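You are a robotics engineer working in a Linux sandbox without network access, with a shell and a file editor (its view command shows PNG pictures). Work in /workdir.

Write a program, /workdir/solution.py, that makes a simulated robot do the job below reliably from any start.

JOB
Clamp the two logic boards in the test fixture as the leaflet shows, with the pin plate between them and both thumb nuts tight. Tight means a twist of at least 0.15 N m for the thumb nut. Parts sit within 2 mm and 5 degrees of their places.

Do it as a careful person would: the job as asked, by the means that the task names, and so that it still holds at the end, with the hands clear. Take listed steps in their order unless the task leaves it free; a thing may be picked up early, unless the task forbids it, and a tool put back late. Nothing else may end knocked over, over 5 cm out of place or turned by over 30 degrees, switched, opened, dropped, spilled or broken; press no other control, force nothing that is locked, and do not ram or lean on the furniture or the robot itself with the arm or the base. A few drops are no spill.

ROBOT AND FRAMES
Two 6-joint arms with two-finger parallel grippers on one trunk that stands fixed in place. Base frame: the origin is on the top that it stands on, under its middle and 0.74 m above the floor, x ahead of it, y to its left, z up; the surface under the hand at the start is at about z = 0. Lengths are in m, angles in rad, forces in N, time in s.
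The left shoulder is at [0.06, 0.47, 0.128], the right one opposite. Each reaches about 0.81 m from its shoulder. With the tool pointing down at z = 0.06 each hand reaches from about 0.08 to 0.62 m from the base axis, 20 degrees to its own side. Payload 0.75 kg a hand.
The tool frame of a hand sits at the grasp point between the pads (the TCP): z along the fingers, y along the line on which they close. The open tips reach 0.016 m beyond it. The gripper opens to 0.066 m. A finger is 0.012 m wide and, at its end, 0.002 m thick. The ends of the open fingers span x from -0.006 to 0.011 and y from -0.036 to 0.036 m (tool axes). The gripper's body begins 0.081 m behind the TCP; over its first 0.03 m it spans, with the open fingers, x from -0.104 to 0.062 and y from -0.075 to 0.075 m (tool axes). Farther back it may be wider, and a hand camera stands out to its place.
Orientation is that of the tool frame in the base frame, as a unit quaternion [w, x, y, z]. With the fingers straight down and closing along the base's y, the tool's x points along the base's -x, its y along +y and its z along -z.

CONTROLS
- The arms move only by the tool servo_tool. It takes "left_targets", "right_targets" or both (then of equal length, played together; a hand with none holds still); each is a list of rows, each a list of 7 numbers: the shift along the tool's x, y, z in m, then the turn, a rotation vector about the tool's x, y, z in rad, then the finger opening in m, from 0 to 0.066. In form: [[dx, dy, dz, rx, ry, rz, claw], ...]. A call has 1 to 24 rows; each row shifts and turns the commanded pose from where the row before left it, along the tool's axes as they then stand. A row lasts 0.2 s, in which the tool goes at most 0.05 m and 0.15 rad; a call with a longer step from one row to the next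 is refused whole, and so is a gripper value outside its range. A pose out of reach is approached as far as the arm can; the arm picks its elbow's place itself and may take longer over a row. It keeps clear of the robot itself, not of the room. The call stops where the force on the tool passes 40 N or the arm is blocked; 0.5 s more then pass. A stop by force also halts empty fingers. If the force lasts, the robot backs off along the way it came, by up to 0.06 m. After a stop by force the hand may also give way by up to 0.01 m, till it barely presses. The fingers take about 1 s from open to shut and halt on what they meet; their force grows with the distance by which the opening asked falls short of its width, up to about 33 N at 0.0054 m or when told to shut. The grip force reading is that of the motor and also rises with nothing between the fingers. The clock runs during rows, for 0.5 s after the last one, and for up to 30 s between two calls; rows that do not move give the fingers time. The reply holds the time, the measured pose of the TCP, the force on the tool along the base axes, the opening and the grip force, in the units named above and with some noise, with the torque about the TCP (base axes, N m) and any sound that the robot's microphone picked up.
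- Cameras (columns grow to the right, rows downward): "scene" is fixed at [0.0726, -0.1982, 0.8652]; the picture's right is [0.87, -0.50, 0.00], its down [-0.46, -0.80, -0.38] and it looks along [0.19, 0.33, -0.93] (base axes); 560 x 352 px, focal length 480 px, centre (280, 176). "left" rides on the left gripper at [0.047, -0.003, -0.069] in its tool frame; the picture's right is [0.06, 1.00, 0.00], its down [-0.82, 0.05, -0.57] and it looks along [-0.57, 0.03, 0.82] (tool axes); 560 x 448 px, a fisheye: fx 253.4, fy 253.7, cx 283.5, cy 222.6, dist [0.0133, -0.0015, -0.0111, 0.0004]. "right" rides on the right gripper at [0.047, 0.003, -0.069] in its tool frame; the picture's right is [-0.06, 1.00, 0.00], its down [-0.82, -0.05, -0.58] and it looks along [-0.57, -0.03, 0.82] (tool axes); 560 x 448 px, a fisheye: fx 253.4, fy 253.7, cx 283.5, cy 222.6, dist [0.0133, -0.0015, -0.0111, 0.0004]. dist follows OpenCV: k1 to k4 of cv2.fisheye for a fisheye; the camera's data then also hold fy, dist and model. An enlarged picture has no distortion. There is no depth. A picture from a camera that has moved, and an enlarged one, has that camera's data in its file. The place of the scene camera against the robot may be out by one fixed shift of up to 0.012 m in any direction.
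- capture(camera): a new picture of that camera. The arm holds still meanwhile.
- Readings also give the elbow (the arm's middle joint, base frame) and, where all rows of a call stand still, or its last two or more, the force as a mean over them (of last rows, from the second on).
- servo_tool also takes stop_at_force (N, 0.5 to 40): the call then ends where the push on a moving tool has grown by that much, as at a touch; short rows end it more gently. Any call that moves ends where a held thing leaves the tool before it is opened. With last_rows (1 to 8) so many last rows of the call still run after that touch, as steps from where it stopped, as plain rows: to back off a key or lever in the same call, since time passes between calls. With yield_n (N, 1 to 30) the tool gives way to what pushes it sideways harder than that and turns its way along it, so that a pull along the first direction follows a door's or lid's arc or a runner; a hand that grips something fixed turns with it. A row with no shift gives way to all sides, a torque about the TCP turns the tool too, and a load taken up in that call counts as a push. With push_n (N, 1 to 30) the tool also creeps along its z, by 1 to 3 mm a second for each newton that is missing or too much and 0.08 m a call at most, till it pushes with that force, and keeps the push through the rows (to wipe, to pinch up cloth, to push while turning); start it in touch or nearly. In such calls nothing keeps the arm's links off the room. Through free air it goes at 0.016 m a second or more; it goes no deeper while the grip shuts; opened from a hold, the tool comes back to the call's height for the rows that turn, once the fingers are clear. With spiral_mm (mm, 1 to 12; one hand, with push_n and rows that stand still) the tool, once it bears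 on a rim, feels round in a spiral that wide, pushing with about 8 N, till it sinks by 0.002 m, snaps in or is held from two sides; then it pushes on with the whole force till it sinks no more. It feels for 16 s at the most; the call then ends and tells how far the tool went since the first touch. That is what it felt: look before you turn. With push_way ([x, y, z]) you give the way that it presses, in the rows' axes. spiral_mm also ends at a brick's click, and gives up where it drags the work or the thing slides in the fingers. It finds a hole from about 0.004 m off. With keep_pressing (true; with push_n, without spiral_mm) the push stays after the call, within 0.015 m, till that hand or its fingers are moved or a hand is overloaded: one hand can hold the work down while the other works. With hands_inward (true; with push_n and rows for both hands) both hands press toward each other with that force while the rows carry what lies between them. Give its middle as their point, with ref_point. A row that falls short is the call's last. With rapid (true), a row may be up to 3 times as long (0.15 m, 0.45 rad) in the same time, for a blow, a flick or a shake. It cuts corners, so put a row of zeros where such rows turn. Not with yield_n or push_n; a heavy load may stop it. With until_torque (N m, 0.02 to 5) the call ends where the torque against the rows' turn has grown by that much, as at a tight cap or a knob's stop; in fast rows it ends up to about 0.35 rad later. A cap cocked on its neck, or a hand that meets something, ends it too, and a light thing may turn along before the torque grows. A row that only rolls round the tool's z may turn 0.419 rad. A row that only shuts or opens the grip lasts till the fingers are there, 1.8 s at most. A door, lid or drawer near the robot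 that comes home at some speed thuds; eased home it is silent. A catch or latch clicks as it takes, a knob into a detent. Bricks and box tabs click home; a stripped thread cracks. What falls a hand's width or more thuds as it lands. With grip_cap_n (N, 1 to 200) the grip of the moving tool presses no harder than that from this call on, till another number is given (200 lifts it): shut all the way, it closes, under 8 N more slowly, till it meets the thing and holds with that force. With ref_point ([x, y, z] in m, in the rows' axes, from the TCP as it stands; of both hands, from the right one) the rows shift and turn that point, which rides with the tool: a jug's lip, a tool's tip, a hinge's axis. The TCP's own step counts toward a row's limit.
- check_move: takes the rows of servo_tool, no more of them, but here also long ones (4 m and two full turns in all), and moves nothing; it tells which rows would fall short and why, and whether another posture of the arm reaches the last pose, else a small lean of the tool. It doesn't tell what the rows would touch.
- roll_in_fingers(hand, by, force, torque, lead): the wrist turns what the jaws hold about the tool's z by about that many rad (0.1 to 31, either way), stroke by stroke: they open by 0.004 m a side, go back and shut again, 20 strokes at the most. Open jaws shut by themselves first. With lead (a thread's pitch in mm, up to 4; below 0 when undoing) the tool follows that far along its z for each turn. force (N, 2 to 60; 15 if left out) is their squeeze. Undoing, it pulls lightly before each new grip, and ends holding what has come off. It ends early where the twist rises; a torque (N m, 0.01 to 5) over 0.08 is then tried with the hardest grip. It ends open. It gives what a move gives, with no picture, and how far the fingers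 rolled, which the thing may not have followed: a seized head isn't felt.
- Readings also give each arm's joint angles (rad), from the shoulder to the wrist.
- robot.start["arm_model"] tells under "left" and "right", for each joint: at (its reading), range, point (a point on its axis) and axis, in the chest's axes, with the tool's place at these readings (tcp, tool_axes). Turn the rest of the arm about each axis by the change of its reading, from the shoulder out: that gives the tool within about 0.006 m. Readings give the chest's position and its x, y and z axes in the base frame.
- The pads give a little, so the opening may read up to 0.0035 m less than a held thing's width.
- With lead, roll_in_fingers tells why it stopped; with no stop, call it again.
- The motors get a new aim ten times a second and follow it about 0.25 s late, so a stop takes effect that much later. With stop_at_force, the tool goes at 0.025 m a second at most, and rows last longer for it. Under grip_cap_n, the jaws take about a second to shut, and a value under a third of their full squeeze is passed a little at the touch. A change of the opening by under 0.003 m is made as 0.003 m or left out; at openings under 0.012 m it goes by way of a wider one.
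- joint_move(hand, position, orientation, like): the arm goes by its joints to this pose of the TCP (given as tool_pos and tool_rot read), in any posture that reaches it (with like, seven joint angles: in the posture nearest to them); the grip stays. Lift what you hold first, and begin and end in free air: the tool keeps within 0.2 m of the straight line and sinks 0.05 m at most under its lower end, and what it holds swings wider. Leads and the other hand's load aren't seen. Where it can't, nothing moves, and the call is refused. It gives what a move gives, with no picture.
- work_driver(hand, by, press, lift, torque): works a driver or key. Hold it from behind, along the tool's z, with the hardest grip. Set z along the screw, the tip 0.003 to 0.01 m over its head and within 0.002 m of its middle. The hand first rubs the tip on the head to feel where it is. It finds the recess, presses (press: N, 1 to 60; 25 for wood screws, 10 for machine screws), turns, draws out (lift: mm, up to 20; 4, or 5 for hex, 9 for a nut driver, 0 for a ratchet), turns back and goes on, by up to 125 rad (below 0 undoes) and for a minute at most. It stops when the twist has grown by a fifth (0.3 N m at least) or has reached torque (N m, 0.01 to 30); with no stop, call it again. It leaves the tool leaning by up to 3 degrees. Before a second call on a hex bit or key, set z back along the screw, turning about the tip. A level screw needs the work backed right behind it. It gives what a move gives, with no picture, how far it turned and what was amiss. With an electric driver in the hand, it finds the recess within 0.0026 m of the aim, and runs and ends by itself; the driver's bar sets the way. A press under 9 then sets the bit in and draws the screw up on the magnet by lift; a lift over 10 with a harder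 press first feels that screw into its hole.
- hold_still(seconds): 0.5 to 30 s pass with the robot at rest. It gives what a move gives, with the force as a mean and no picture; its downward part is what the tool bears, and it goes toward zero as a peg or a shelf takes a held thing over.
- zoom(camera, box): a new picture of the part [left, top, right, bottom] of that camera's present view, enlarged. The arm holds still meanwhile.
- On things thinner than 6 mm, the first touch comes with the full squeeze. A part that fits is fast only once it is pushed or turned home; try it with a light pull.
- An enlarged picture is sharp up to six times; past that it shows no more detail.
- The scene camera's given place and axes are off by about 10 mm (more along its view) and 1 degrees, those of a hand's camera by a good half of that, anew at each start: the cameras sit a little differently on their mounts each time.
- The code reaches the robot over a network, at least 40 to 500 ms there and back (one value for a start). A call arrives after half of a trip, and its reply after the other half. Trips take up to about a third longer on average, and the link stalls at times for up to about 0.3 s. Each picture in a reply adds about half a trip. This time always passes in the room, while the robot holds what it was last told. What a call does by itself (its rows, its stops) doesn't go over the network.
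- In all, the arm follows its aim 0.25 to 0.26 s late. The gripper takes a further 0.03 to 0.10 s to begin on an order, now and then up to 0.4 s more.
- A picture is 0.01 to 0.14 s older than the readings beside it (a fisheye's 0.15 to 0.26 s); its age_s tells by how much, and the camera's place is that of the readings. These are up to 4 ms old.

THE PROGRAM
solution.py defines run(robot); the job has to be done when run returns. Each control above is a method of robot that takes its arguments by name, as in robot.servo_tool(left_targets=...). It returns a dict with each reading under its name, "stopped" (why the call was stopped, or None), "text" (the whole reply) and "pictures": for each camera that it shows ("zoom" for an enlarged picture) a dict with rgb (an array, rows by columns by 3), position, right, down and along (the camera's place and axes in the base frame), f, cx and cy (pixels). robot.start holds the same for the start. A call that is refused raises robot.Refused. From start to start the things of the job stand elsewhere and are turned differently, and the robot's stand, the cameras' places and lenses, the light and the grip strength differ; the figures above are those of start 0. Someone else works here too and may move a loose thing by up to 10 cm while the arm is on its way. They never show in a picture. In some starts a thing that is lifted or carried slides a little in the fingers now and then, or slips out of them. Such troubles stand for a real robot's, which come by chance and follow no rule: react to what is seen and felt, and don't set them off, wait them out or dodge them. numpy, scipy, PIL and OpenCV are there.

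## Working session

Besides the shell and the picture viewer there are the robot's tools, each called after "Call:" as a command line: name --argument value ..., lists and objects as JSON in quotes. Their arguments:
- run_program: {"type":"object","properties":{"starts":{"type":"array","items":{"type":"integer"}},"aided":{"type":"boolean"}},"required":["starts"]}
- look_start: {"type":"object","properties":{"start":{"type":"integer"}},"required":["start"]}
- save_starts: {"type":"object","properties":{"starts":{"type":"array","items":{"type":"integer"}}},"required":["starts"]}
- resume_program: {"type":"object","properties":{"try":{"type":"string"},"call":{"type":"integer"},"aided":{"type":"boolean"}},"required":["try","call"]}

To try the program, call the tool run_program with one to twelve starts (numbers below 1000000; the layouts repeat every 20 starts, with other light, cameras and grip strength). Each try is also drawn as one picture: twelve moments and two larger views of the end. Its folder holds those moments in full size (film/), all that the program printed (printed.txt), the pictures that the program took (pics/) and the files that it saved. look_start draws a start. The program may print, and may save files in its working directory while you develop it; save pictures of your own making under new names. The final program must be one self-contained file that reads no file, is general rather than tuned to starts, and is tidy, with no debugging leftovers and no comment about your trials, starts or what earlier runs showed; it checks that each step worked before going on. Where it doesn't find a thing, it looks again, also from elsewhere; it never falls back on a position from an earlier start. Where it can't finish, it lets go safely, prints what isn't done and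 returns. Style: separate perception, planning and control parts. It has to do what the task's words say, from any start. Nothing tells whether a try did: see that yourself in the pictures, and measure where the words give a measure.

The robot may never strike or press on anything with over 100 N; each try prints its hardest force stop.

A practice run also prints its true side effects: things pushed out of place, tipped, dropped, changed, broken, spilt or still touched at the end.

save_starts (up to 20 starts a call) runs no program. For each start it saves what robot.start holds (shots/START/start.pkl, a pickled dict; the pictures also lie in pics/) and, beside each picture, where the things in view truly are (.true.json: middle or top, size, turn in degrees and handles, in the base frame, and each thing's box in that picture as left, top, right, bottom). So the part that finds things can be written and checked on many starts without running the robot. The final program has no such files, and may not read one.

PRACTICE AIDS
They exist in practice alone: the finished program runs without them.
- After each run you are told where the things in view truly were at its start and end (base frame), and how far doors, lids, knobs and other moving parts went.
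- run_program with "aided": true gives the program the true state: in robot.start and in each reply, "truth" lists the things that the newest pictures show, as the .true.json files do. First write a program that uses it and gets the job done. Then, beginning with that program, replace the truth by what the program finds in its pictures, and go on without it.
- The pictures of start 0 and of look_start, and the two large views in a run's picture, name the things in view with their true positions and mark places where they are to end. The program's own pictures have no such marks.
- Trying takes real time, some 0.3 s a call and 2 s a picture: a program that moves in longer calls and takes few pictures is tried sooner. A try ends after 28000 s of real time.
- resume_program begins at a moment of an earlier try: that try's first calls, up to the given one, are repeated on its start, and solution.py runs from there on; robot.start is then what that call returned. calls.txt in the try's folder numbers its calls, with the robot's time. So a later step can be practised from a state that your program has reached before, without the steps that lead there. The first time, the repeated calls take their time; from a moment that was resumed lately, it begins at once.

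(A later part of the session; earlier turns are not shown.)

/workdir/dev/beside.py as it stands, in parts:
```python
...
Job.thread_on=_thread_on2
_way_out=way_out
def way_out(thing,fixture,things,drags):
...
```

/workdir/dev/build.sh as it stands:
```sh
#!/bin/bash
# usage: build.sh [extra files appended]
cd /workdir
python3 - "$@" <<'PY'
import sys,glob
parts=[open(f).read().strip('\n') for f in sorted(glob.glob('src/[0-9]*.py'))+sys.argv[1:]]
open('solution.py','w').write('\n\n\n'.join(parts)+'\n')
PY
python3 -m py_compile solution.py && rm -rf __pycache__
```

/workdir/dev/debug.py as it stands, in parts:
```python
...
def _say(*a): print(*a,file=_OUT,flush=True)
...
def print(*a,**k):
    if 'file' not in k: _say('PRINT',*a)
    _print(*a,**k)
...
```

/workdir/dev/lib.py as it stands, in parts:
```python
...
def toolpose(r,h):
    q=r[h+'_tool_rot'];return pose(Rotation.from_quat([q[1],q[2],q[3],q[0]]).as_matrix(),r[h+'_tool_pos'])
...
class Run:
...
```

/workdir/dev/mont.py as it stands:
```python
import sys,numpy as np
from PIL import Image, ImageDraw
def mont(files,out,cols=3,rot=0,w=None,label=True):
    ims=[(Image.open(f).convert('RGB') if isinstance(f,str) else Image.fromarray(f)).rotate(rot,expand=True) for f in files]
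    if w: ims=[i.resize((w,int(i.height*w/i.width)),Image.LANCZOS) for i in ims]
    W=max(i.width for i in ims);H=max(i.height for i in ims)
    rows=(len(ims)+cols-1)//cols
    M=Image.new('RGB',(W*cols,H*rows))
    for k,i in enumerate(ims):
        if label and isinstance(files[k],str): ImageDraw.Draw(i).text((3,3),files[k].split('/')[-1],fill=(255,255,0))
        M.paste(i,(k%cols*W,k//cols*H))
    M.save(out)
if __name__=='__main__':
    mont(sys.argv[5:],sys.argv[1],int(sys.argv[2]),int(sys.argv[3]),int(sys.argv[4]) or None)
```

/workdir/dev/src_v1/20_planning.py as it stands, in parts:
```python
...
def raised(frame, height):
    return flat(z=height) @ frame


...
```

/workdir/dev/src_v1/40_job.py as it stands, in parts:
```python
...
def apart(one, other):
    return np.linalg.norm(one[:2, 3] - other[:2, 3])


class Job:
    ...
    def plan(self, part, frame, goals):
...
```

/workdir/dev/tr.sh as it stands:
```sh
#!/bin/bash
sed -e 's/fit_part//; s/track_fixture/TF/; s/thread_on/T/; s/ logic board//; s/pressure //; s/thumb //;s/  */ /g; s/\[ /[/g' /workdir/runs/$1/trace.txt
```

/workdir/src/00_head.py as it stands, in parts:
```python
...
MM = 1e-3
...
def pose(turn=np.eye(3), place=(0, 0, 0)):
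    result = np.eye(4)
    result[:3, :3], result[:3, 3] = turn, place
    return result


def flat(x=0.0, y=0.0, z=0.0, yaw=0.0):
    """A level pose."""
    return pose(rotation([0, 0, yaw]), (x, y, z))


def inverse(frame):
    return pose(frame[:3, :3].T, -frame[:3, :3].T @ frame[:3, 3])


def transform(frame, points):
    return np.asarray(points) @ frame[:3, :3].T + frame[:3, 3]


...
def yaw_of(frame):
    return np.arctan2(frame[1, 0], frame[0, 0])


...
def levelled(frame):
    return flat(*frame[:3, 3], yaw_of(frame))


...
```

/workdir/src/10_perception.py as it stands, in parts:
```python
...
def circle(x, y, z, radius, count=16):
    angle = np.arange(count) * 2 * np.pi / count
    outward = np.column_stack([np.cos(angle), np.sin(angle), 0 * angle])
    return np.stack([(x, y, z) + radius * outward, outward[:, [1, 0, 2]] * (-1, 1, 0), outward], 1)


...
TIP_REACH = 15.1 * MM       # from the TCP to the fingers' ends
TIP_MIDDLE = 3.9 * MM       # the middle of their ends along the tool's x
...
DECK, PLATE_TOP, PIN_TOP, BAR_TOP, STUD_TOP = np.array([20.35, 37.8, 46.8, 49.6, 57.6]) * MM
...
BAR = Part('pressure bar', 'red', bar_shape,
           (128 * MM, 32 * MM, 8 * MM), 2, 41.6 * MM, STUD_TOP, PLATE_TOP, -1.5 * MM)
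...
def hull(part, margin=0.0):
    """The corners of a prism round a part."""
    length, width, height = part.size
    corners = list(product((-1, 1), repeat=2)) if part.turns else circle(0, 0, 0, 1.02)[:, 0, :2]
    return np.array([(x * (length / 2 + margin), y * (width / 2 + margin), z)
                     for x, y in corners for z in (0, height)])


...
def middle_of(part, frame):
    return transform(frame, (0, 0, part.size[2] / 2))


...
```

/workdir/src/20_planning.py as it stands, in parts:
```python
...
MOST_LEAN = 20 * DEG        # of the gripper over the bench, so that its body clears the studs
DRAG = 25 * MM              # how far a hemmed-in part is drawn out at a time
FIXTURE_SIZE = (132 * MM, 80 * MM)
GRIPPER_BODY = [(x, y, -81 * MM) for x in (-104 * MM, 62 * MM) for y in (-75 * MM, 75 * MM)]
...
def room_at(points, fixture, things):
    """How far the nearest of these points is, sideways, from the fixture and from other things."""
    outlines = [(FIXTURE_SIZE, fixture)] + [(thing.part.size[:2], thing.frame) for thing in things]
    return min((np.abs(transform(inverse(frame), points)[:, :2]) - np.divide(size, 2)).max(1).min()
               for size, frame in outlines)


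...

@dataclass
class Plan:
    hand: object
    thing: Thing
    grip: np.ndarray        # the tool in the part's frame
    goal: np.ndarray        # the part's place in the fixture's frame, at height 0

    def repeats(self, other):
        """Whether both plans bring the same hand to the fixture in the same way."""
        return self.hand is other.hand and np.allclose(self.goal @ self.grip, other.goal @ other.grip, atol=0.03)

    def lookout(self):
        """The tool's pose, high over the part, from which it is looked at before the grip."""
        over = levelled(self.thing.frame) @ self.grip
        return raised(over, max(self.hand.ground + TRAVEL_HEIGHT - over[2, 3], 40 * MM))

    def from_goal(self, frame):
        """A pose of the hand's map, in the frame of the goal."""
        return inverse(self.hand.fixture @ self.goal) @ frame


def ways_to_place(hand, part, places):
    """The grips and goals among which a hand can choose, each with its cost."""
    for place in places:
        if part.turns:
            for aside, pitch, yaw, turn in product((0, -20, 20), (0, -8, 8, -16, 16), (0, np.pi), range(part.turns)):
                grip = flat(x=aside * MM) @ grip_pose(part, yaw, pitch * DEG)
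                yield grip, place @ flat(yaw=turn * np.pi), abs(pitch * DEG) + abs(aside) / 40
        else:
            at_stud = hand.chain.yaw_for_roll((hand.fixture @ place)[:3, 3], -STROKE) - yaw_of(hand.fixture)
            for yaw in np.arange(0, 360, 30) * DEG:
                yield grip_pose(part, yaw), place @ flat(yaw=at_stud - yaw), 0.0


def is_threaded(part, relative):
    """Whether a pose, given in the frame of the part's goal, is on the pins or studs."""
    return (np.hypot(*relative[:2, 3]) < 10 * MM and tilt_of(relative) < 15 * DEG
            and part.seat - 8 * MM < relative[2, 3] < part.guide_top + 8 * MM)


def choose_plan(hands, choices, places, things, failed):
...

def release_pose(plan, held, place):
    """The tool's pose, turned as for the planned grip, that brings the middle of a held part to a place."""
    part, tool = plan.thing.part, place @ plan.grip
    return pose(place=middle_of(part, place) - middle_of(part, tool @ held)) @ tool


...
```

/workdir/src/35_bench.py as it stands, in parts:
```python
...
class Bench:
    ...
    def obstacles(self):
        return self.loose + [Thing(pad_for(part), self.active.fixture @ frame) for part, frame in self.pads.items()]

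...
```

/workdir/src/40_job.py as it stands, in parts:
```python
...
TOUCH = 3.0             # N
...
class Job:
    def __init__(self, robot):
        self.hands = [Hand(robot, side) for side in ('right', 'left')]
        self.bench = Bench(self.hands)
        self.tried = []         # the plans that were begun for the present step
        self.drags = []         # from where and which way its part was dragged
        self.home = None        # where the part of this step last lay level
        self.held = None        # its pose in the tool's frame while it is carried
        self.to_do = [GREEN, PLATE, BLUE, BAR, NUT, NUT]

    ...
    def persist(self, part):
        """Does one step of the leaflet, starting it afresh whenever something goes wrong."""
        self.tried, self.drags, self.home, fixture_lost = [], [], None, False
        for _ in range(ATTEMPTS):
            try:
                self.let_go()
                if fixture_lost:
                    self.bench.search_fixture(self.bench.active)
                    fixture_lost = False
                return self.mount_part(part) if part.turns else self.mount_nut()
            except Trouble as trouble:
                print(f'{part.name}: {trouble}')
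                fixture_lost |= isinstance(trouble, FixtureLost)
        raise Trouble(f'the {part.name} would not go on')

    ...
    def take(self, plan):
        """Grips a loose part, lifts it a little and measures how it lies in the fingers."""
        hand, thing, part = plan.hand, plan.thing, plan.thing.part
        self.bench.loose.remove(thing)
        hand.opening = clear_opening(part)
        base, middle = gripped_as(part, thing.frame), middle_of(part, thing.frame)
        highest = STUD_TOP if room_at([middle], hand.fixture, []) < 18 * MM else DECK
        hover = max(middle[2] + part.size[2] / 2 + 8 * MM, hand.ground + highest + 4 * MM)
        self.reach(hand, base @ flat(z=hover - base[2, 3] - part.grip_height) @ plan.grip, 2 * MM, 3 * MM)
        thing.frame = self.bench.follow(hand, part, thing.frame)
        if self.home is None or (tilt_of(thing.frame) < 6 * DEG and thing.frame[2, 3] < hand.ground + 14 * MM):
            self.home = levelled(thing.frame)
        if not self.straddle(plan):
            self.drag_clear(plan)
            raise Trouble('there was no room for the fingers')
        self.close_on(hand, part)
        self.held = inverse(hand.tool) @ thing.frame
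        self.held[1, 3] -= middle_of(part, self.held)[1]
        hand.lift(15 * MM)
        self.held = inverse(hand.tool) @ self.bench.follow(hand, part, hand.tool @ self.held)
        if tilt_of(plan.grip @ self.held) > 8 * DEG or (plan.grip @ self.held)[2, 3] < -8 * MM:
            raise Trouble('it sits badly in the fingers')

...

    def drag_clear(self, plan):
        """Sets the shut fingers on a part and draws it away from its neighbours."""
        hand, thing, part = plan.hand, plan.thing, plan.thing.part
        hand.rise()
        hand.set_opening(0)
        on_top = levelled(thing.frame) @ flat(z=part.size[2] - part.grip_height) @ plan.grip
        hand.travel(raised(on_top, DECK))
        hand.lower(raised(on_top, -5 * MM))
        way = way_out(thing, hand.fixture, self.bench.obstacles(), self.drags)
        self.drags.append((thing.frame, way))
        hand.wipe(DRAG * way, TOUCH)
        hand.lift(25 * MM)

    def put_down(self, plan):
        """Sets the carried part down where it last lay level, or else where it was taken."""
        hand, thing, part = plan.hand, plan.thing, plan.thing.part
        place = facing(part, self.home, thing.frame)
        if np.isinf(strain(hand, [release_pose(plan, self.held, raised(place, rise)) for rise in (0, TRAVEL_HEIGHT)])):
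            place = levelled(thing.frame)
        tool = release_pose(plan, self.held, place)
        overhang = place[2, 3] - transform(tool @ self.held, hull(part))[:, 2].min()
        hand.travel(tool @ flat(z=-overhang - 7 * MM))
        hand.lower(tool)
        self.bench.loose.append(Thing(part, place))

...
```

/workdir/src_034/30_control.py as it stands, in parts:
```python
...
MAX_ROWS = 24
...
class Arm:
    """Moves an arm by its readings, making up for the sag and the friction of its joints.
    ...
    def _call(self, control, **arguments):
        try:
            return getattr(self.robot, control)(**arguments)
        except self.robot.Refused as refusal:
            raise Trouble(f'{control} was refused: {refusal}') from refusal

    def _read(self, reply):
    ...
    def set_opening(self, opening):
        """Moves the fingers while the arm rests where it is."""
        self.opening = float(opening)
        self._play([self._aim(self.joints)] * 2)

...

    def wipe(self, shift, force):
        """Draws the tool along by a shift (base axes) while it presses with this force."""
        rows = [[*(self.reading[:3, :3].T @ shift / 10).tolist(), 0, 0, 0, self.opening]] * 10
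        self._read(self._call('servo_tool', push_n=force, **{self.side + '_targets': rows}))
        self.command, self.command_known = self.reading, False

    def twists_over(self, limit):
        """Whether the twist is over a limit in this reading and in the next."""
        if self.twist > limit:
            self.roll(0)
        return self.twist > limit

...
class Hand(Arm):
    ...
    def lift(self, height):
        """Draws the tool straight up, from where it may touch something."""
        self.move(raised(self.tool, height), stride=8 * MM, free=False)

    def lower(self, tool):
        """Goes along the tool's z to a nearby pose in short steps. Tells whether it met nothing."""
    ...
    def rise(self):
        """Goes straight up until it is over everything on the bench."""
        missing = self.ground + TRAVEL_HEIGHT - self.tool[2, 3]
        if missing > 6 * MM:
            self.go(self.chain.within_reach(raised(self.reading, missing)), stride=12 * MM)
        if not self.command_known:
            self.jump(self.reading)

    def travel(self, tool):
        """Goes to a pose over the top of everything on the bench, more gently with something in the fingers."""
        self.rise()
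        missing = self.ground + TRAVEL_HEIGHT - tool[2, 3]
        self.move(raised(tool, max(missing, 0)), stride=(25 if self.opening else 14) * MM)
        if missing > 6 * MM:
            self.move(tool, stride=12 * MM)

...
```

```bash
cd /workdir; for r in 036_start0 036_start2003 036_start8; do echo == $r; dev/tr.sh $r | grep 'WAY\|PAD\|INJECT \|^ -- ' | cut -c1-170 | tail -26; done; dev/tr.sh 036_start0 | grep -A42 'INJECT bar' | cut -c1-170
```

```text
== 036_start0
 -- bar in fixture [-173.8 55.4 9.3] tilt [0.3 1.4] | in hand [3.4 0.6 32.2]
 -- bar in fixture [-173.9 55.8 21.3] tilt [0.3 1.8] | in hand [2.5 0. 14.3]
INJECT bar 0 28.56 0
PAD error [-3.8 -9.6 3.7 0.3 -0.4 -1.1]
 -- bar in fixture [-177.8 83.4 0.9] tilt [0.4 1.4] | in hand [3.8 -0.1 40.2]
WAY in part [0.9 10. 0.2] pad in part [array([3.8, -18.6, 4.2])]
 -- bar in fixture [-177.6 84.7 1. ] tilt [0.3 1.4] | in hand [1.7 0.3 37.2]
WAY in part [0.9 10. 0.2] pad in part [array([3.4, -20. , 4.1])]
 -- bar in fixture [-176.7 87.1 2.3] tilt [0.5 1.3] | in hand [1.2 0.3 37.4]
WAY in part [-4.7 -8.8 -0.2] pad in part [array([2.1, -22.2, 2.8])]
 -- bar in fixture [-178. 81.9 1.2] tilt [0.4 1.5] | in hand [3. -0.6 39.3]
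WAY in part [8.9 -4.5 -0. ] pad in part [array([4.4, -17.2, 4. ])]
 -- bar in fixture [-176.1 82.5 2.5] tilt [0.5 1.3] | in hand [0. 0.8 37.5]
WAY in part [-8.8 4.7 -0. ] pad in part [array([2.1, -17.5, 2.8])]
 -- bar in fixture [-177.6 82.8 2.5] tilt [0.5 1.3] | in hand [-0.8 0.1 36.9]
WAY in part [4.7 8.8 0.2] pad in part [array([3.5, -18.1, 2.7])]
 -- bar in fixture [-176.4 81.6 -0.2] tilt [0.4 1.4] | in hand [7.5 0.2 39.7]
WAY in part [8.8 -4.7 -0. ] pad in part [array([2.5, -16.8, 5.4])]
 -- bar in fixture [-173.8 85. 3.3] tilt [0.3 1.2] | in hand [-2.4 1.7 34.7]
WAY in part [-4.8 -8.8 -0.2] pad in part [array([-0.7, -19.7, 1.9])]
 -- bar in fixture [-174.5 83. 2.8] tilt [0.4 1.4] | in hand [0.2 1.1 35.6]
WAY in part [-8.8 4.7 0. ] pad in part [array([0.5, -17.8, 2.4])]
 -- bar in fixture [-176.5 84.4 3.7] tilt [0.5 1.3] | in hand [-1.4 0.1 34.4]
WAY in part [4.8 8.8 0.2] pad in part [array([2.1, -19.5, 1.4])]
 -- bar in fixture [-174.8 82.8 -0.1] tilt [0.3 1.6] | in hand [5.9 0.2 39.7]
WAY in part [-4.7 -8.8 -0.3] pad in part [array([0.7, -17.7, 5.2])]
== 036_start2003
 -- pin plate in fixture [145.4 -35.9 8.6] tilt [0.1 -0.6] | in hand [6.3 0.7 33.2]
 -- pin plate in fixture [146.1 -35.1 21.5] tilt [-0. -0.8] | in hand [4.7 -0.1 12.5]
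INJECT pin plate 8 35.54 3
PAD error [-0.9 -2.7 0.9 0.1 0.2 -1.2]
 -- pin plate in fixture [141. -0.1 0.7] tilt [0.4 -0.7] | in hand [5.4 0.9 39.5]
WAY in part [-10. 0.3 -0. ] pad in part [array([32.9, 58.3, 5.4]), array([-9.1, -31.9, 7.5]), array([35.1, 58. , 5.3])]
 -- pin plate in fixture [138.4 -2.9 -0.7] tilt [0.2 -0.1] | in hand [2.8 -1. 39.3]
WAY in part [-0.3 -10. 0. ] pad in part [array([36.5, 59.7, 7.5]), array([-5.6, -30.3, 8.6])]
 -- pin plate in fixture [137.9 -1.4 1.3] tilt [-0.1 -1.6] | in hand [7.6 2. 38.7]
WAY in part [10. -0.2 -0.1] pad in part [array([35.6, 58.8, 3.8]), array([-5.2, -31.8, 7.3]), array([37.8, 58.6, 3.6])]
 -- pin plate in fixture [141.3 -4.5 -0.6] tilt [0.2 -0.2] | in hand [2. 0.5 41.1]
WAY in part [-9.2 4. -0. ] pad in part [array([-7.2, -27.9, 8.5])]
 -- pin plate in fixture [138.4 -5.1 -1.6] tilt [-0.2 0.5] | in hand [-1.8 -0.4 38.7]
WAY in part [-0.1 -10. -0.1] pad in part [array([-4.2, -28.5, 9. ])]
 -- pin plate in fixture [137.2 -1.9 1.7] tilt [0.1 -1.7] | in hand [9.8 0.7 38.4]
WAY in part [10. 0. -0.1] pad in part [array([35.2, 59.7, 3.2]), array([-3.7, -31.7, 7. ])]
 -- pin plate in fixture [140.7 -3. 0.8] tilt [0.4 -0.7] | in hand [6.7 -1.3 37.8]
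WAY in part [-0.1 10. -0.1] pad in part [array([32.1, 62. , 5.3]), array([-6.7, -29.5, 7.4])]
 -- pin plate in fixture [139.2 -2.4 0.4] tilt [-0.3 -1.3] | in hand [-17.2 -0.2 38.6]
WAY in part [0. -10. 0.2] pad in part [array([33.6, 60.8, 5. ]), array([-5.5, -30.6, 8. ])]
 -- pin plate in fixture [142.9 -6.4 -1.3] tilt [-0.1 0.5] | in hand [-2.3 0.4 39.7]
WAY in part [-9.3 3.6 0. ] pad in part [array([-7. , -25.9, 8.9])]
 -- pin plate in fixture [138.5 -3.5 0.5] tilt [-0.4 -1.2] | in hand [-17.9 0.1 40. ]
WAY in part [10. 0.2 -0.1] pad in part [array([-3.8, -29.9, 7.8])]
 -- pin plate in fixture [141.3 1.8 2.3] tilt [0.7 -2. ] | in hand [12.8 0.5 36.1]
WAY in part [-10. -0.3 0. ] pad in part [array([28.4, 58.5, 2.6]), array([-8.1, -33.9, 6.7]), array([30.6, 58.4, 2.4])]
== 036_start8
 -- bar in fixture [-175.4 57.3 5.3] tilt [1.3 1.4] | in hand [1. -1.5 33.8]
 -- bar in fixture [-174. 56.7 19.7] tilt [1.1 1.6] | in hand [2.3 -0. 12.9]
INJECT bar 0 28.56 0
PAD error [-4.8 -7.2 -0.2 -0.1 -0.3 -2. ]
 -- bar in fixture [-181. 85.5 -1.9] tilt [1.6 1.3] | in hand [0. -0.6 43.5]
WAY in part [0.8 10. 0.2] pad in part [array([6.4, -21.4, 7.2])]
 -- bar in fixture [-180.9 89. -1.6] tilt [1.6 1.3] | in hand [-2.9 1.1 38.7]
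WAY in part [-3.1 9.5 0.1] pad in part [array([6. , -24.8, 6.8])]
 -- bar in fixture [-181.2 82.1 -3.5] tilt [1.7 1.8] | in hand [3.3 -0.1 42.5]
WAY in part [-7.4 -6.7 -0.4] pad in part [array([7.4, -18. , 8.7])]
 -- bar in fixture [-181.7 84.5 -1.5] tilt [1.6 1.4] | in hand [-2.9 0.8 39.6]
WAY in part [6.5 -7.6 0. ] pad in part [array([7.3, -20.4, 6.8])]
 -- bar in fixture [-181.4 84.5 -1.4] tilt [1.5 1.4] | in hand [-1.1 -0.6 40.8]
WAY in part [7.7 6.4 0.4] pad in part [array([6.8, -20.5, 6.7])]
 -- bar in fixture [-181. 81.2 -3.1] tilt [1.5 1.9] | in hand [3.8 -1.7 44.1]
WAY in part [-7.6 -6.4 -0.4] pad in part [array([6.9, -17.2, 8.3])]
 -- bar in fixture [-180.8 85.9 -0.9] tilt [1.2 1.2] | in hand [-4.8 0.6 39.9]
WAY in part [-6.4 7.6 -0. ] pad in part [array([6.2, -21.8, 6.1])]
 -- bar in fixture [-182.8 84.4 -2.1] tilt [1.6 1.7] | in hand [1.8 -1. 41.6]
WAY in part [6.4 -7.7 0. ] pad in part [array([8.2, -20.7, 7.3])]
 -- bar in fixture [-181.5 84.8 -1.5] tilt [1.5 1.4] | in hand [-2.5 -0.1 40.2]
WAY in part [7.7 6.4 0.4] pad in part [array([6.8, -20.9, 6.7])]
 -- bar in fixture [-178.1 88.4 -0.7] tilt [1.1 0.9] | in hand [-6.5 2. 37.7]
WAY in part [-6.4 7.7 -0. ] pad in part [array([3.2, -23.9, 5.9])]
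 -- bar in fixture [-180. 89.2 -1.1] tilt [0.8 1.5] | in hand [13.4 -0.9 39.9]
WAY in part [7.7 6.3 0.3] pad in part [array([4.7, -25. , 6. ])]
INJECT bar 0 28.56 0
PAD error [-3.8 -9.6 3.7 0.3 -0.4 -1.1]
[341] l settle step [27.6 2.8 0. ] miss [1.1 -0. -0.9] F [-1.7 1.4 -0.3] p -1.4 w 31.1
[342] l settle step [-1.1 0. 0. ] miss [0.2 -0.5 -0.6] F [1.8 -1.7 -1.8] p -2.9 w 31.1
[343] l lower step [-0.2 0.5 -4.4] miss [-0. -0.3 1.5] F [-0.1 -0.4 0.2] p -0.9 w 31.1
[344] l opening (0.04,) -> 40.1 g 0.0 F [-0.7 -0.1 -0.7]
[345] hold_still {'seconds': 1} -> [] [[0.3509, 0.199, 0.0355], [0.1, 0.3, -1.8], [-0.03, -0.08, -0.02], 0.0401, [0.782, 0.307, 0.0, 1.831, -0.073, 1.021, -0.653]] 588.3
[346] l lift step [0. 0. 40.] miss [-0.4 0.7 -0.5] F [0.4 -0.3 -1.2] p -2.3 w 40.1
[347] l opening (0,) -> 0.0 g 25.2 F [0.9 -1.4 -0.6]
PRINT bar: INJECTED at 0 29 0
[348] l run/run/let_go/rise step [0. 0. 24.8] miss [-0.8 1.1 -0.5] F [0.7 -0.4 -2.1] p -3.2 w 0.0
[350] l approach/search/vantages/travel step [-89.7 -100.4 190.6] miss [0.1 0.1 0.5] F [-2. 4.7 -1.5] p -2.6 w 65.7
 #102 pic95@352 approach/search/identify/find_part: bar [-1.4 3.5 -6.9 -0.9 0.9 0.5] n=199 share=1.00
[354] l approach/travel step [94.3 96.3 -190.6] miss [0.7 -0.2 -0.6] F [-0.3 0.4 0.8] p 0.0 w 65.7
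 #103 pic96@355 approach/identify/find_part: bar [-0.6 -0.2 2. -1.2 0.9 -0.1] n=200 share=1.00
[356] l take/reach/settle step [-3.2 1.8 -55.1] miss [0.5 -0.6 1.7] F [0.9 0.3 1.4] p 0.0 w 43.7
 #104 pic97@357 take/follow: bar [0.8 0.3 -0.1 -0.1 -0.3 -0.5] n=200 share=1.00
 -- bar in fixture [-177.8 83.4 0.9] tilt [0.4 1.4] | in hand [3.8 -0.1 40.2]
[358] l take/straddle/lower step [-0.1 0.1 -3.3] miss [1.2 0.2 0.9] F [0.2 -1. 0.7] p -0.7 w 43.7
[359] l take/straddle/lower step [-1.3 -0.2 -4.3] miss [0.1 -0.7 0.9] F [0.5 1.3 1. ] p -0.4 w 43.7
[360] l take/straddle/lower step [-0.1 0.7 -4.2] miss [0. 0.1 1.3] F [0.3 -0.6 0.4] p -1.0 w 43.7
[361] l take/straddle/lower step [-0.1 -0.1 -4.7] miss [-0.7 0.3 -0.1] F [0.5 -0.8 0.7] p -0.7 w 43.7
[362] l take/straddle/lower step [0.6 -0.2 -3.2] miss [0.3 -0.4 1.3] F [-1.6 0.6 0.3] p -1.1 w 43.7
[363] l take/straddle/lower step [-0.4 0.4 -4.6] miss [0.5 0. 2.8] F [0.4 1.4 9.8] p 8.4 w 43.9
[364] l take/straddle/lower step [-0.5 -0. -3.1] miss [-1.6 -1.2 3. ] F [-5.6 3. 8.9] p 7.5 w 35.3
[365] l take/drag_clear/rise step [0. 0. 71.3] miss [0.6 -0.4 -1.9] F [0. -0.7 -1.5] p -2.9 w 34.9
[366] l opening (0,) -> 0.0 g 25.4 F [0.4 -0.2 0.4]
[367] l take/drag_clear/travel step [-0.1 2.4 1.3] miss [-0.3 -0.7 0.4] F [1.8 -2. -0.1] p -1.5 w 0.0
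[368] l take/drag_clear/travel step [0.3 0.7 -51. ] miss [0.1 -0.1 1.3] F [0.8 0.3 1.1] p 0.0 w 0.0
[369] l take/drag_clear/lower step [-0.1 0.1 -3.3] miss [0.2 -0.3 -0.3] F [0.9 -0.4 1.2] p 0.1 w 0.0
[370] l take/drag_clear/lower step [-0.2 0.3 -3.1] miss [-0.1 0.2 0.2] F [0. -0.7 0.2] p -0.9 w 0.0
[371] l take/drag_clear/lower step [0.1 -0.2 -3.5] miss [0.4 0.1 -1. ] F [-0.2 0.6 1.1] p 0.0 w 0.0
[372] l take/drag_clear/lower step [-0.4 -0.1 -2.3] miss [0.6 0.1 -0.6] F [0. -1.1 1. ] p -0.1 w 0.0
[373] l take/drag_clear/lower step [-0.6 -0.1 -2.8] miss [0.7 0.3 -0.3] F [-0.7 -0.3 1.1] p 0.0 w 0.0
[374] l take/drag_clear/lower step [-0.7 -0.3 -3. ] miss [0.5 0.2 0.6] F [0.4 -0.9 2.4] p 1.3 w 0.0
[375] l take/drag_clear/lower step [-0.5 -0.2 -4. ] miss [0.1 0.5 1.7] F [-0.9 0.6 5.5] p 4.4 w 0.0
[376] l take/drag_clear/lower step [-0.1 -0.5 -5. ] miss [0.1 0.6 4.7] F [-2.1 2.8 16.3] p 15.2 w 0.0
WAY in part [0.9 10. 0.2] pad in part [array([3.8, -18.6, 4.2])]
[378] l take/drag_clear/lift step [0. 0. 25.] miss [3.3 -2.5 5.5] F [-0.4 -0.5 -2. ] p -3.1 w 0.0
PRINT bar: there was no room for the fingers
[379] l run/run/let_go/rise step [0. 0. 40.7] miss [3.5 -2.1 5. ] F [0.4 -1.1 -1.2] p -2.3 w 0.0
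[382] l approach/search/vantages/travel step [-118.8 -94. 184.6] miss [-0.2 0.8 -0.4] F [-1.7 3. -2. ] p -3.1 w 65.7
 #105 pic99@384 approach/search/identify/find_part: bar [-1.5 3.6 -6.9 -1.2 1. 0.6] n=195 share=0.99
```

```bash
cd /workdir; cat > /tmp/w.py <<'E'
exec(open('/workdir/dev/lib.py').read())
for name in sys.argv[1:]:
    r=Run(name);print(name)
    for i,(n,k,o) in enumerate(r.calls):
        if 'push_n' in k:
            h='left' if 'left_targets' in k else 'right';p=r.calls[i-1][2]
            rows=np.array(k[h+'_targets']);T=toolpose(p,h)
            print(i,h[0],'cmd',T[:3,:3]@rows[:,:3].sum(0)*1e3,'moved',(np.array(o[h+'_tool_pos'])-p[h+'_tool_pos'])*1e3,'F0',p[h+'_ft_force'],'F',o[h+'_ft_force'],'dt %.1f'%(o['clock']-p['clock']),o['stopped'],[l for l in o['text'].split('\n') if not l.startswith(('chest','left_','right_','clock'))])
E
python3 /tmp/w.py 036_start0 036_start2003 036_start8 | cut -c1-260
```

```text
036_start0
73 l cmd [  9.57 -23.1    0.  ] moved [ 10.2 -17.3  -1.1] F0 [-2.8, 4.0, 16.2] F [-1.8, 3.6, 2.3] dt 3.0 None ["left joints allow a turn about the tool's z of: [2.269, -3.84]"]
175 r cmd [-23.1   -9.57   0.  ] moved [-16.  -10.2   0.3] F0 [-1.8, -2.7, 11.1] F [4.0, 4.1, 3.1] dt 3.0 None ["right joints allow a turn about the tool's z of: [3.665, -2.269]"]
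275 r cmd [ -9.57 -23.1    0.  ] moved [-10.5 -24.6  -3.5] F0 [-1.6, -1.1, 11.3] F [2.5, 3.3, 1.1] dt 2.9 None ["right joints allow a turn about the tool's z of: [5.061, -0.873]"]
377 l cmd [25.  0.  0.] moved [20.3  0.5  0.1] F0 [-2.1, 2.8, 16.3] F [-2.5, 2.1, 0.7] dt 2.9 None ["left joints allow a turn about the tool's z of: [2.269, -3.665]"]
408 l cmd [25. -0. -0.] moved [22.6 -0.7 -1.5] F0 [-5.5, 4.9, 11.4] F [-1.6, 2.0, 0.1] dt 3.0 None ["left joints allow a turn about the tool's z of: [2.269, -3.665]"]
436 l cmd [-23.1    9.57  -0.  ] moved [-19.8  11.    0.2] F0 [0.1, 0.2, 6.8] F [3.6, -3.2, 2.8] dt 2.9 None ["left joints allow a turn about the tool's z of: [2.443, -3.491]"]
465 l cmd [ -9.57 -23.1    0.  ] moved [ -7.8 -16.6   0. ] F0 [-3.4, 2.5, 12.7] F [-1.7, 3.9, 1.7] dt 2.9 None ["left joints allow a turn about the tool's z of: [2.443, -3.665]"]
494 l cmd [ 9.57 23.1  -0.  ] moved [ 4.5 14.8  0.5] F0 [-2.5, 3.0, 11.7] F [0.4, -3.4, 3.6] dt 2.9 None ["left joints allow a turn about the tool's z of: [2.443, -3.665]"]
523 l cmd [23.1  -9.57  0.  ] moved [17.5 -7.6  0.3] F0 [-1.5, -1.9, 13.3] F [-3.5, 2.9, 4.7] dt 3.0 None ["left joints allow a turn about the tool's z of: [2.443, -3.665]"]
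555 l cmd [ -9.57 -23.1   -0.  ] moved [ -7.2 -21.2  -0.1] F0 [-4.1, 4.6, 8.5] F [-0.9, 4.1, 3.9] dt 3.0 None ["left joints allow a turn about the tool's z of: [2.269, -3.665]"]
581 l cmd [-23.1    9.57  -0.  ] moved [-16.8  10.7   0.1] F0 [-1.8, -0.4, 11.1] F [3.3, -4.1, 3.7] dt 2.9 None ["left joints allow a turn about the tool's z of: [2.443, -3.491]"]
608 l cmd [ 9.57 23.1  -0.  ] moved [ 5.2 17.5  0.6] F0 [-0.9, -0.6, 9.3] F [1.3, -4.1, 4.2] dt 2.9 None ["left joints allow a turn about the tool's z of: [2.443, -3.665]"]
634 l cmd [23.1  -9.57 -0.  ] moved [ 19.6 -10.5   0.5] F0 [-1.4, -0.8, 12.9] F [-4.0, 2.6, 3.0] dt 3.0 None ["left joints allow a turn about the tool's z of: [2.443, -3.491]"]
664 l cmd [-23.1    9.57   0.  ] moved [-20.4  10.7   0.2] F0 [-2.6, 4.2, 11.4] F [4.3, -1.5, 6.0] dt 3.0 None ["left joints allow a turn about the tool's z of: [2.269, -3.665]"]
036_start2003
70 l cmd [  9.57 -23.1    0.  ] moved [  7.4 -19.5   0.3] F0 [-0.4, 2.7, 14.3] F [-1.2, 4.5, 1.7] dt 2.7 None ["left joints allow a turn about the tool's z of: [2.443, -3.665]"]
177 r cmd [-9.57 23.1   0.  ] moved [-7.2 17.7  0. ] F0 [-1.1, -2.0, 8.2] F [-0.5, -4.5, 3.8] dt 2.6 None ["right joints allow a turn about the tool's z of: [3.84, -2.094]"]
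207 r cmd [-23.1   -9.57   0.  ] moved [-16.6 -10.3   0.3] F0 [-2.2, -2.7, 10.3] F [3.5, 2.4, 3.5] dt 2.6 None ["right joints allow a turn about the tool's z of: [3.665, -2.269]"]
237 r cmd [  9.57 -23.1   -0.  ] moved [  4.  -17.7   0.7] F0 [-0.4, -4.6, 15.7] F [-0.1, 5.2, 5.8] dt 2.6 None ["right joints allow a turn about the tool's z of: [4.189, -1.745]"]
268 r cmd [ 0. 25.  0.] moved [ 3.9 19.1  0.1] F0 [-2.8, -1.1, 11.4] F [-0.4, -4.0, 4.3] dt 2.6 None ["right joints allow a turn about the tool's z of: [3.665, -2.269]"]
297 r cmd [-23.1   -9.57   0.  ] moved [-16.1  -9.4  -0.1] F0 [-2.1, 0.2, 12.3] F [3.9, 4.7, 5.4] dt 2.6 None ["right joints allow a turn about the tool's z of: [3.665, -2.443]"]
327 r cmd [  9.57 -23.1    0.  ] moved [  4.8 -17.9   0.3] F0 [-1.8, -4.5, 11.3] F [0.2, 3.9, 5.6] dt 2.6 None ["right joints allow a turn about the tool's z of: [4.189, -1.92]"]
358 r cmd [23.1   9.57 -0.  ] moved [20.1  8.4  0.1] F0 [-2.7, -4.5, 12.9] F [-1.6, -1.3, 0.9] dt 2.6 None ["right joints allow a turn about the tool's z of: [3.84, -2.094]"]
386 r cmd [-23.1   -9.57  -0.  ] moved [-15.4 -10.    0.2] F0 [-1.9, -3.7, 12.8] F [4.3, 2.6, 3.9] dt 2.6 None ["right joints allow a turn about the tool's z of: [0.698, -5.236]"]
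414 r cmd [ 0. 25.  0.] moved [ 2.3 21.1  0.7] F0 [-2.0, -1.4, 16.6] F [0.3, -3.0, 1.0] dt 2.6 None ["right joints allow a turn about the tool's z of: [3.665, -2.443]"]
443 r cmd [  9.57 -23.1    0.  ] moved [  6.  -18.6   0.3] F0 [-0.9, -0.7, 8.1] F [-0.7, 4.5, 4.3] dt 2.6 None ["right joints allow a turn about the tool's z of: [0.698, -5.236]"]
470 r cmd [-9.57 23.1  -0.  ] moved [-11.6  16.6   0.6] F0 [-2.0, -7.5, 18.2] F [-0.1, -2.1, 0.8] dt 2.6 None ["right joints allow a turn about the tool's z of: [4.189, -1.745]"]
036_start8
71 l cmd [-23.1    9.57  -0.  ] moved [-22.    9.9  -1.3] F0 [-0.6, 3.2, 13.7] F [0.5, -1.0, -0.2] dt 2.6 None ["left joints allow a turn about the tool's z of: [2.793, -3.316]"]
103 l cmd [-25.  -0.  -0.] moved [-21.9   1.5  -3.1] F0 [-1.0, 1.5, 13.6] F [0.6, -0.1, 3.2] dt 2.6 None ["left joints allow a turn about the tool's z of: [2.793, -3.142]"]
133 l cmd [ 0. 25. -0.] moved [-0.5 22.1 -0.3] F0 [-0.7, 2.8, 11.4] F [0.3, -4.9, 3.9] dt 2.6 None ["left joints allow a turn about the tool's z of: [2.618, -3.491]"]
164 l cmd [-25.   0.  -0.] moved [-21.7   1.1  -2.9] F0 [-1.9, 2.4, 16.6] F [1.5, -1.5, 3.5] dt 2.6 None ["left joints allow a turn about the tool's z of: [2.793, -3.142]"]
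194 l cmd [ -9.57 -23.1    0.  ] moved [ -7.4 -14.    0.2] F0 [-1.6, 2.3, 15.4] F [-0.9, 4.9, 3.4] dt 2.6 None ["left joints allow a turn about the tool's z of: [2.618, -3.316]"]
224 l cmd [ 0. 25.  0.] moved [-0.8 22.6  0.4] F0 [-2.6, 1.8, 16.4] F [-0.2, -4.1, 3.5] dt 2.6 None ["left joints allow a turn about the tool's z of: [2.793, -3.142]"]
254 l cmd [-25.   0.   0.] moved [-23.1   1.9  -0.5] F0 [-1.1, 1.2, 15.1] F [-0.3, -1.6, -0.1] dt 2.6 None ["left joints allow a turn about the tool's z of: [2.793, -3.316]"]
360 r cmd [-23.1   -9.57  -0.  ] moved [-17.   -8.7   0.4] F0 [0.3, -6.3, 20.1] F [2.8, 2.4, 3.2] dt 2.6 None ["right joints allow a turn about the tool's z of: [3.491, -2.618]"]
457 r cmd [17.68 17.68 -0.  ] moved [11.2 14.1 -0.7] F0 [-1.3, -2.4, 16.3] F [-1.1, -2.1, 1.0] dt 2.6 None ["right joints allow a turn about the tool's z of: [4.712, -1.222]"]
550 l cmd [25. -0. -0.] moved [19.4  3.7 -0.4] F0 [-1.3, 1.9, 12.3] F [-1.7, 2.0, 0.5] dt 2.5 None ["left joints allow a turn about the tool's z of: [2.443, -3.491]"]
577 l cmd [23.1   9.57 -0.  ] moved [18.5 12.5 -0.9] F0 [0.4, 0.7, 9.7] F [-1.3, 1.2, 0.9] dt 2.6 None ["left joints allow a turn about the tool's z of: [2.618, -3.491]"]
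605 l cmd [-17.68  17.68  -0.  ] moved [-14.7  14.4   0.2] F0 [-2.0, 3.1, 10.4] F [3.4, -3.5, 5.8] dt 2.6 None ["left joints allow a turn about the tool's z of: [2.443, -3.491]"]
632 l cmd [-17.68 -17.68  -0.  ] moved [-16.1 -12.5   0.3] F0 [-0.4, 1.1, 13.8] F [0.6, 4.1, 4.4] dt 2.6 None ["left joints allow a turn about the tool's z of: [2.793, -3.316]"]
661 l cmd [ 17.68 -17.68  -0.  ] moved [ 14.9 -14.9   0.4] F0 [-3.8, 4.7, 16.6] F [-1.6, 2.4, 1.7] dt 2.6 None ["left joints allow a turn about the tool's z of: [2.618, -3.316]"]
690 l cmd [-17.68  17.68   0.  ] moved [-13.5  14.8   0.1] F0 [-1.8, 1.8, 9.5] F [4.6, -4.4, 5.0] dt 2.7 None ["left joints allow a turn about the tool's z of: [2.443, -3.491]"]
716 l cmd [17.68 17.68  0.  ] moved [13.1 13.5 -0.1] F0 [-0.6, -0.5, 7.1] F [-0.6, -3.6, 3.9] dt 2.7 None ["left joints allow a turn about the tool's z of: [2.618, -3.316]"]
745 l cmd [-17.68 -17.68   0.  ] moved [-18.3 -10.6   0.3] F0 [-2.8, 3.6, 19.3] F [-0.5, 3.1, 0.9] dt 2.6 None ["left joints allow a turn about the tool's z of: [2.618, -3.316]"]
772 l cmd [ 17.68 -17.68  -0.  ] moved [ 14.3 -13.3   0.5] F0 [-1.3, 0.4, 12.9] F [-2.9, 3.2, 2.4] dt 2.7 None ["left joints allow a turn about the tool's z of: [2.618, -3.316]"]
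798 l cmd [17.68 17.68 -0.  ] moved [14.2 14.   0.1] F0 [-1.0, -0.9, 6.6] F [0.3, -4.3, 1.2] dt 2.6 None ["left joints allow a turn about the tool's z of: [2.618, -3.316]"]
826 l cmd [ 17.68 -17.68   0.  ] moved [ 14.5 -14.3   0.6] F0 [-2.1, 0.2, 16.5] F [-2.3, 3.9, 4.5] dt 2.6 None ["left joints allow a turn about the tool's z of: [5.76, -0.175]"]
```

```bash
cd /workdir; cat > /tmp/x.py <<'E'
_REPLAY=('036_start0',376)
_wipe=Arm.wipe
_forces=[8,15,22]
def _wipe2(s,shift,force):
    if s.robot.old: return _wipe(s,shift,force)
    if not _forces: raise SystemExit
    f=_forces.pop(0);_say('FORCE',f);s_=_wipe(s,shift,f);_say('after',s.force)
Arm.wipe=_wipe2
_wo=way_out
def way_out(thing,fixture,things,drags): return _wo(thing,fixture,things,[] if thing.part is BAR else drags)
_mn=Job.mount_nut
def _stop(s): raise SystemExit
Job.mount_nut=_stop
E
dev/build.sh dev/debug.py dev/beside.py /tmp/x.py; sed -n 374,378p runs/036_start0/calls.txt
```

```text
374 640.2 s servo_tool
375 641.8 s servo_tool
376 643.4 s servo_tool
377 646.3 s servo_tool
378 648.2 s servo_tool
```

Call:
resume_program --try "036_start0" --call 376

```text
start 0: the program ran to its end; ended at 827 s after 89 calls; force stops 0; side effects: fx bar is still touched; picture: runs/037_start0/film.png
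truly, at the start (base frame, m): green logic board middle [0.235, 0.175, 0.016], turned -104.0 degrees; pin plate middle [0.222, -0.12, 0.017], turned -69.0 degrees; blue logic board middle [0.322, -0.125, 0.016], turned -12.0 degrees; pressure bar middle [0.32, 0.195, 0.018], turned -81.0 degrees; thumb nut middle [0.332, 0.069, 0.014], turned 100.0 degrees; thumb nut middle [0.35, -0.01, 0.014], turned 90.0 degrees; test fixture middle [0.255, 0.025, 0.035], turned -90.0 degrees; grey job board middle [0.28, 0.025, 0.007], turned -90.0 degrees; test fixture leaflet middle [0.529, 0.055, 0.133], turned -88.0 degrees
truly, at the end (base frame, m): pin plate middle [0.255, 0.024, 0.04], turned -90.0 degrees; blue logic board middle [0.255, 0.024, 0.045], turned -90.0 degrees; pressure bar middle [0.351, 0.195, 0.01], turned -84.0 degrees; thumb nut middle [0.333, 0.069, 0.014], turned 99.0 degrees; thumb nut middle [0.351, -0.011, 0.014], turned 90.0 degrees; grey job board middle [0.281, 0.025, 0.007], turned -90.0 degrees; test fixture middle [0.256, 0.025, 0.035], turned -90.0 degrees; test fixture leaflet middle [0.529, 0.055, 0.133], turned -88.0 degrees; pencil middle [0.603, -0.369, 0.089], turned -29.0 degrees; pen middle [0.606, -0.4, 0.075], turned 29.0 degrees; pen middle [0.63, -0.412, 0.075], turned 91.0 degrees; marker pen middle [0.633, -0.368, 0.072], turned 17.0 degrees; pen middle [0.655, -0.371, 0.075], turned -152.0 degrees; pencil middle [0.658, -0.4, 0.089], turned 150.0 degrees; pen pot middle [0.631, -0.384, 0.049], turned -90.0 degrees; duct tape middle [0.6, -0.51, 0.024], turned -90.0 degrees
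green logic board: INJECTED at 0 27 0
green logic board: there was no room for the fingers
pin plate: INJECTED at 8 -36 3
pin plate: there was no room for the fingers
blue logic board: INJECTED at 8 -29 3
blue logic board: there was no room for the fingers
pressure bar: INJECTED at 0 29 0
pressure bar: there was no room for the fingers
pressure bar: there was no room for the fingers
pressure bar: there was no room for the fingers
```

```bash
cd /workdir; python3 - <<'E'
def sub(f,a,b):
    s=open(f).read();assert s.count(a)==1,(f,a,s.count(a));open(f,'w').write(s.replace(a,b))
def cut(f,a,b,new):
    s=open(f).read();i=s.index(a);j=s.index(b,i);open(f,'w').write(s[:i]+new+s[j:])
P='src/20_planning.py'
cut(P,'def way_out(','@dataclass\nclass Plan','')
sub(P,'''DRAG = 25 * MM              # how far a hemmed-in part is drawn out at a time
''','')
sub(P,'''def release_pose(''','''@dataclass
class Shove:
    """A way to move a hemmed-in part with the fingers' ends."""
    spot: np.ndarray        # where they are set down
    way: np.ndarray         # the level direction in which they then go
    length: float
    opening: float
    cost: float             # mostly the room that is missing, in m

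    def likeness(self, other):
        return max(self.way @ other.way, 0) * (np.linalg.norm(self.spot - other.spot) < 12 * MM)


def pushes(plan, things):
    """Pushes against an end of a part, till its sides have passed what stands next to them."""
    fixture, (length, width, _) = plan.hand.fixture, plan.thing.part.size

    def shortfall(frame, xs, ys, wanted):
        points = transform(frame, [(x, side * y, 0) for x, y, side in product(xs, ys, (-1, 1))])
        return max(wanted - room_at(points, fixture, things), 0)

    for turn, far in product((0, np.pi), np.arange(15, 70, 10) * MM):
        ahead = flat(*plan.thing.frame[:2, 3], plan.hand.ground, yaw_of(plan.thing.frame @ plan.grip) + turn)
        cost = (3 * shortfall(ahead, -length / 2 - np.array([4, 20]) * MM, [width / 4], 2 * MM)
                + shortfall(ahead, length / 2 + np.linspace(0, far, 6), [width / 4], 2 * MM)
                + shortfall(ahead, far + np.array([-8, 8]) * MM, width / 2 + np.array([4, 12]) * MM, 8 * MM)
                + 0.05 * far + 0.02 * (apart(ahead @ flat(x=far), fixture) - apart(ahead, fixture)))
        yield Shove(transform(ahead, (-length / 2 - 13 * MM, 0, 0)), ahead[:3, 0], far + 11 * MM, 12 * MM, cost)


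def drags(plan, things):
    """Drags with the fingers on a part's top. They go any way, but the fingers may slide."""
    part, frame, far = plan.thing.part, plan.thing.frame, 25 * MM
    points = transform(frame, np.vstack([hull(part) * (share, 1, 0) for share in (0, 0.3, 0.6, 1)]))
    for way in circle(0, 0, 0, 1)[:, 0]:
        cost = 10 * MM + 0.3 * (far - room_at(points + far * way, plan.hand.fixture, things))
        yield Shove(transform(frame, (0, 0, part.size[2])), way, far, 0.0, cost)


def choose_shove(plan, things, earlier):
    """The shove that frees a part best. One that was tried where the part still lies counts less."""
    choices = list(drags(plan, things))
    if middle_of(plan.thing.part, plan.thing.frame)[2] < plan.hand.ground + 14 * MM:
        choices += pushes(plan, things)
    return min(choices, key=lambda shove: shove.cost + 10 * MM * sum(map(shove.likeness, earlier)))


def release_pose(''')
J='src/40_job.py'
sub(J,'self.drags = []         # from where and which way its part was dragged','self.shoves = []        # the ways in which its part was moved to make room')
sub(J,'self.tried, self.drags,','self.tried, self.shoves,')
sub(J,'self.drag_clear(plan)','self.make_room(plan)')
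cut(J,'    def drag_clear(','    def put_down(','''    def make_room(self, plan):
        """Pushes or drags a part away from its neighbours."""
        hand, shove = plan.hand, choose_shove(plan, self.bench.obstacles(), self.shoves)
        self.shoves.append(shove)
        turn = (levelled(plan.thing.frame) @ plan.grip)[:3, :3]
        tool = pose(turn, shove.spot - turn @ (TIP_MIDDLE, 0, TIP_REACH))
        hand.rise()
        hand.set_opening(shove.opening)
        hand.travel(raised(tool, DECK + 4 * MM))
        hand.lower(raised(tool, -6 * MM))
        hand.wipe(shove.length * shove.way, TOUCH)
        hand.lift(25 * MM)

''')
C='src/30_control.py'
cut(C,'    def wipe(','    def twists_over(','''    def wipe(self, shift, force):
        """Draws the tool along by a shift (base axes) while it presses with this force, unless it is held up."""
        count = min(int(np.linalg.norm(shift) / (2.5 * MM)) + 1, MAX_ROWS)
        rows = [[*(self.reading[:3, :3].T @ shift / count).tolist(), 0, 0, 0, self.opening]] * count
        self._read(self._call('servo_tool', push_n=force, stop_at_force=18, **{self.side + '_targets': rows}))
        self.command, self.command_known = self.reading, False

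''')
s=open('dev/beside.py').read();s=s[:s.index('_way_out=')]
open('dev/beside.py','w').write(s)
open('dev/debug.py','a').write('''_cs=choose_shove
def choose_shove(plan,things,earlier):
    w=_cs(plan,things,earlier);f=plan.thing.frame
    _say('WAY',f'len {w.length*1e3:.0f} open {w.opening*1e3:.0f} cost {w.cost*1e3:.1f}',f[:3,:3].T@w.way*10,'near',[(inverse(f)@t.frame)[:2,3]*1e3 for t in things if apart(t.frame,f)<.07]);return w
''')
E
dev/build.sh dev/debug.py dev/beside.py
```

```text
(no output)
```

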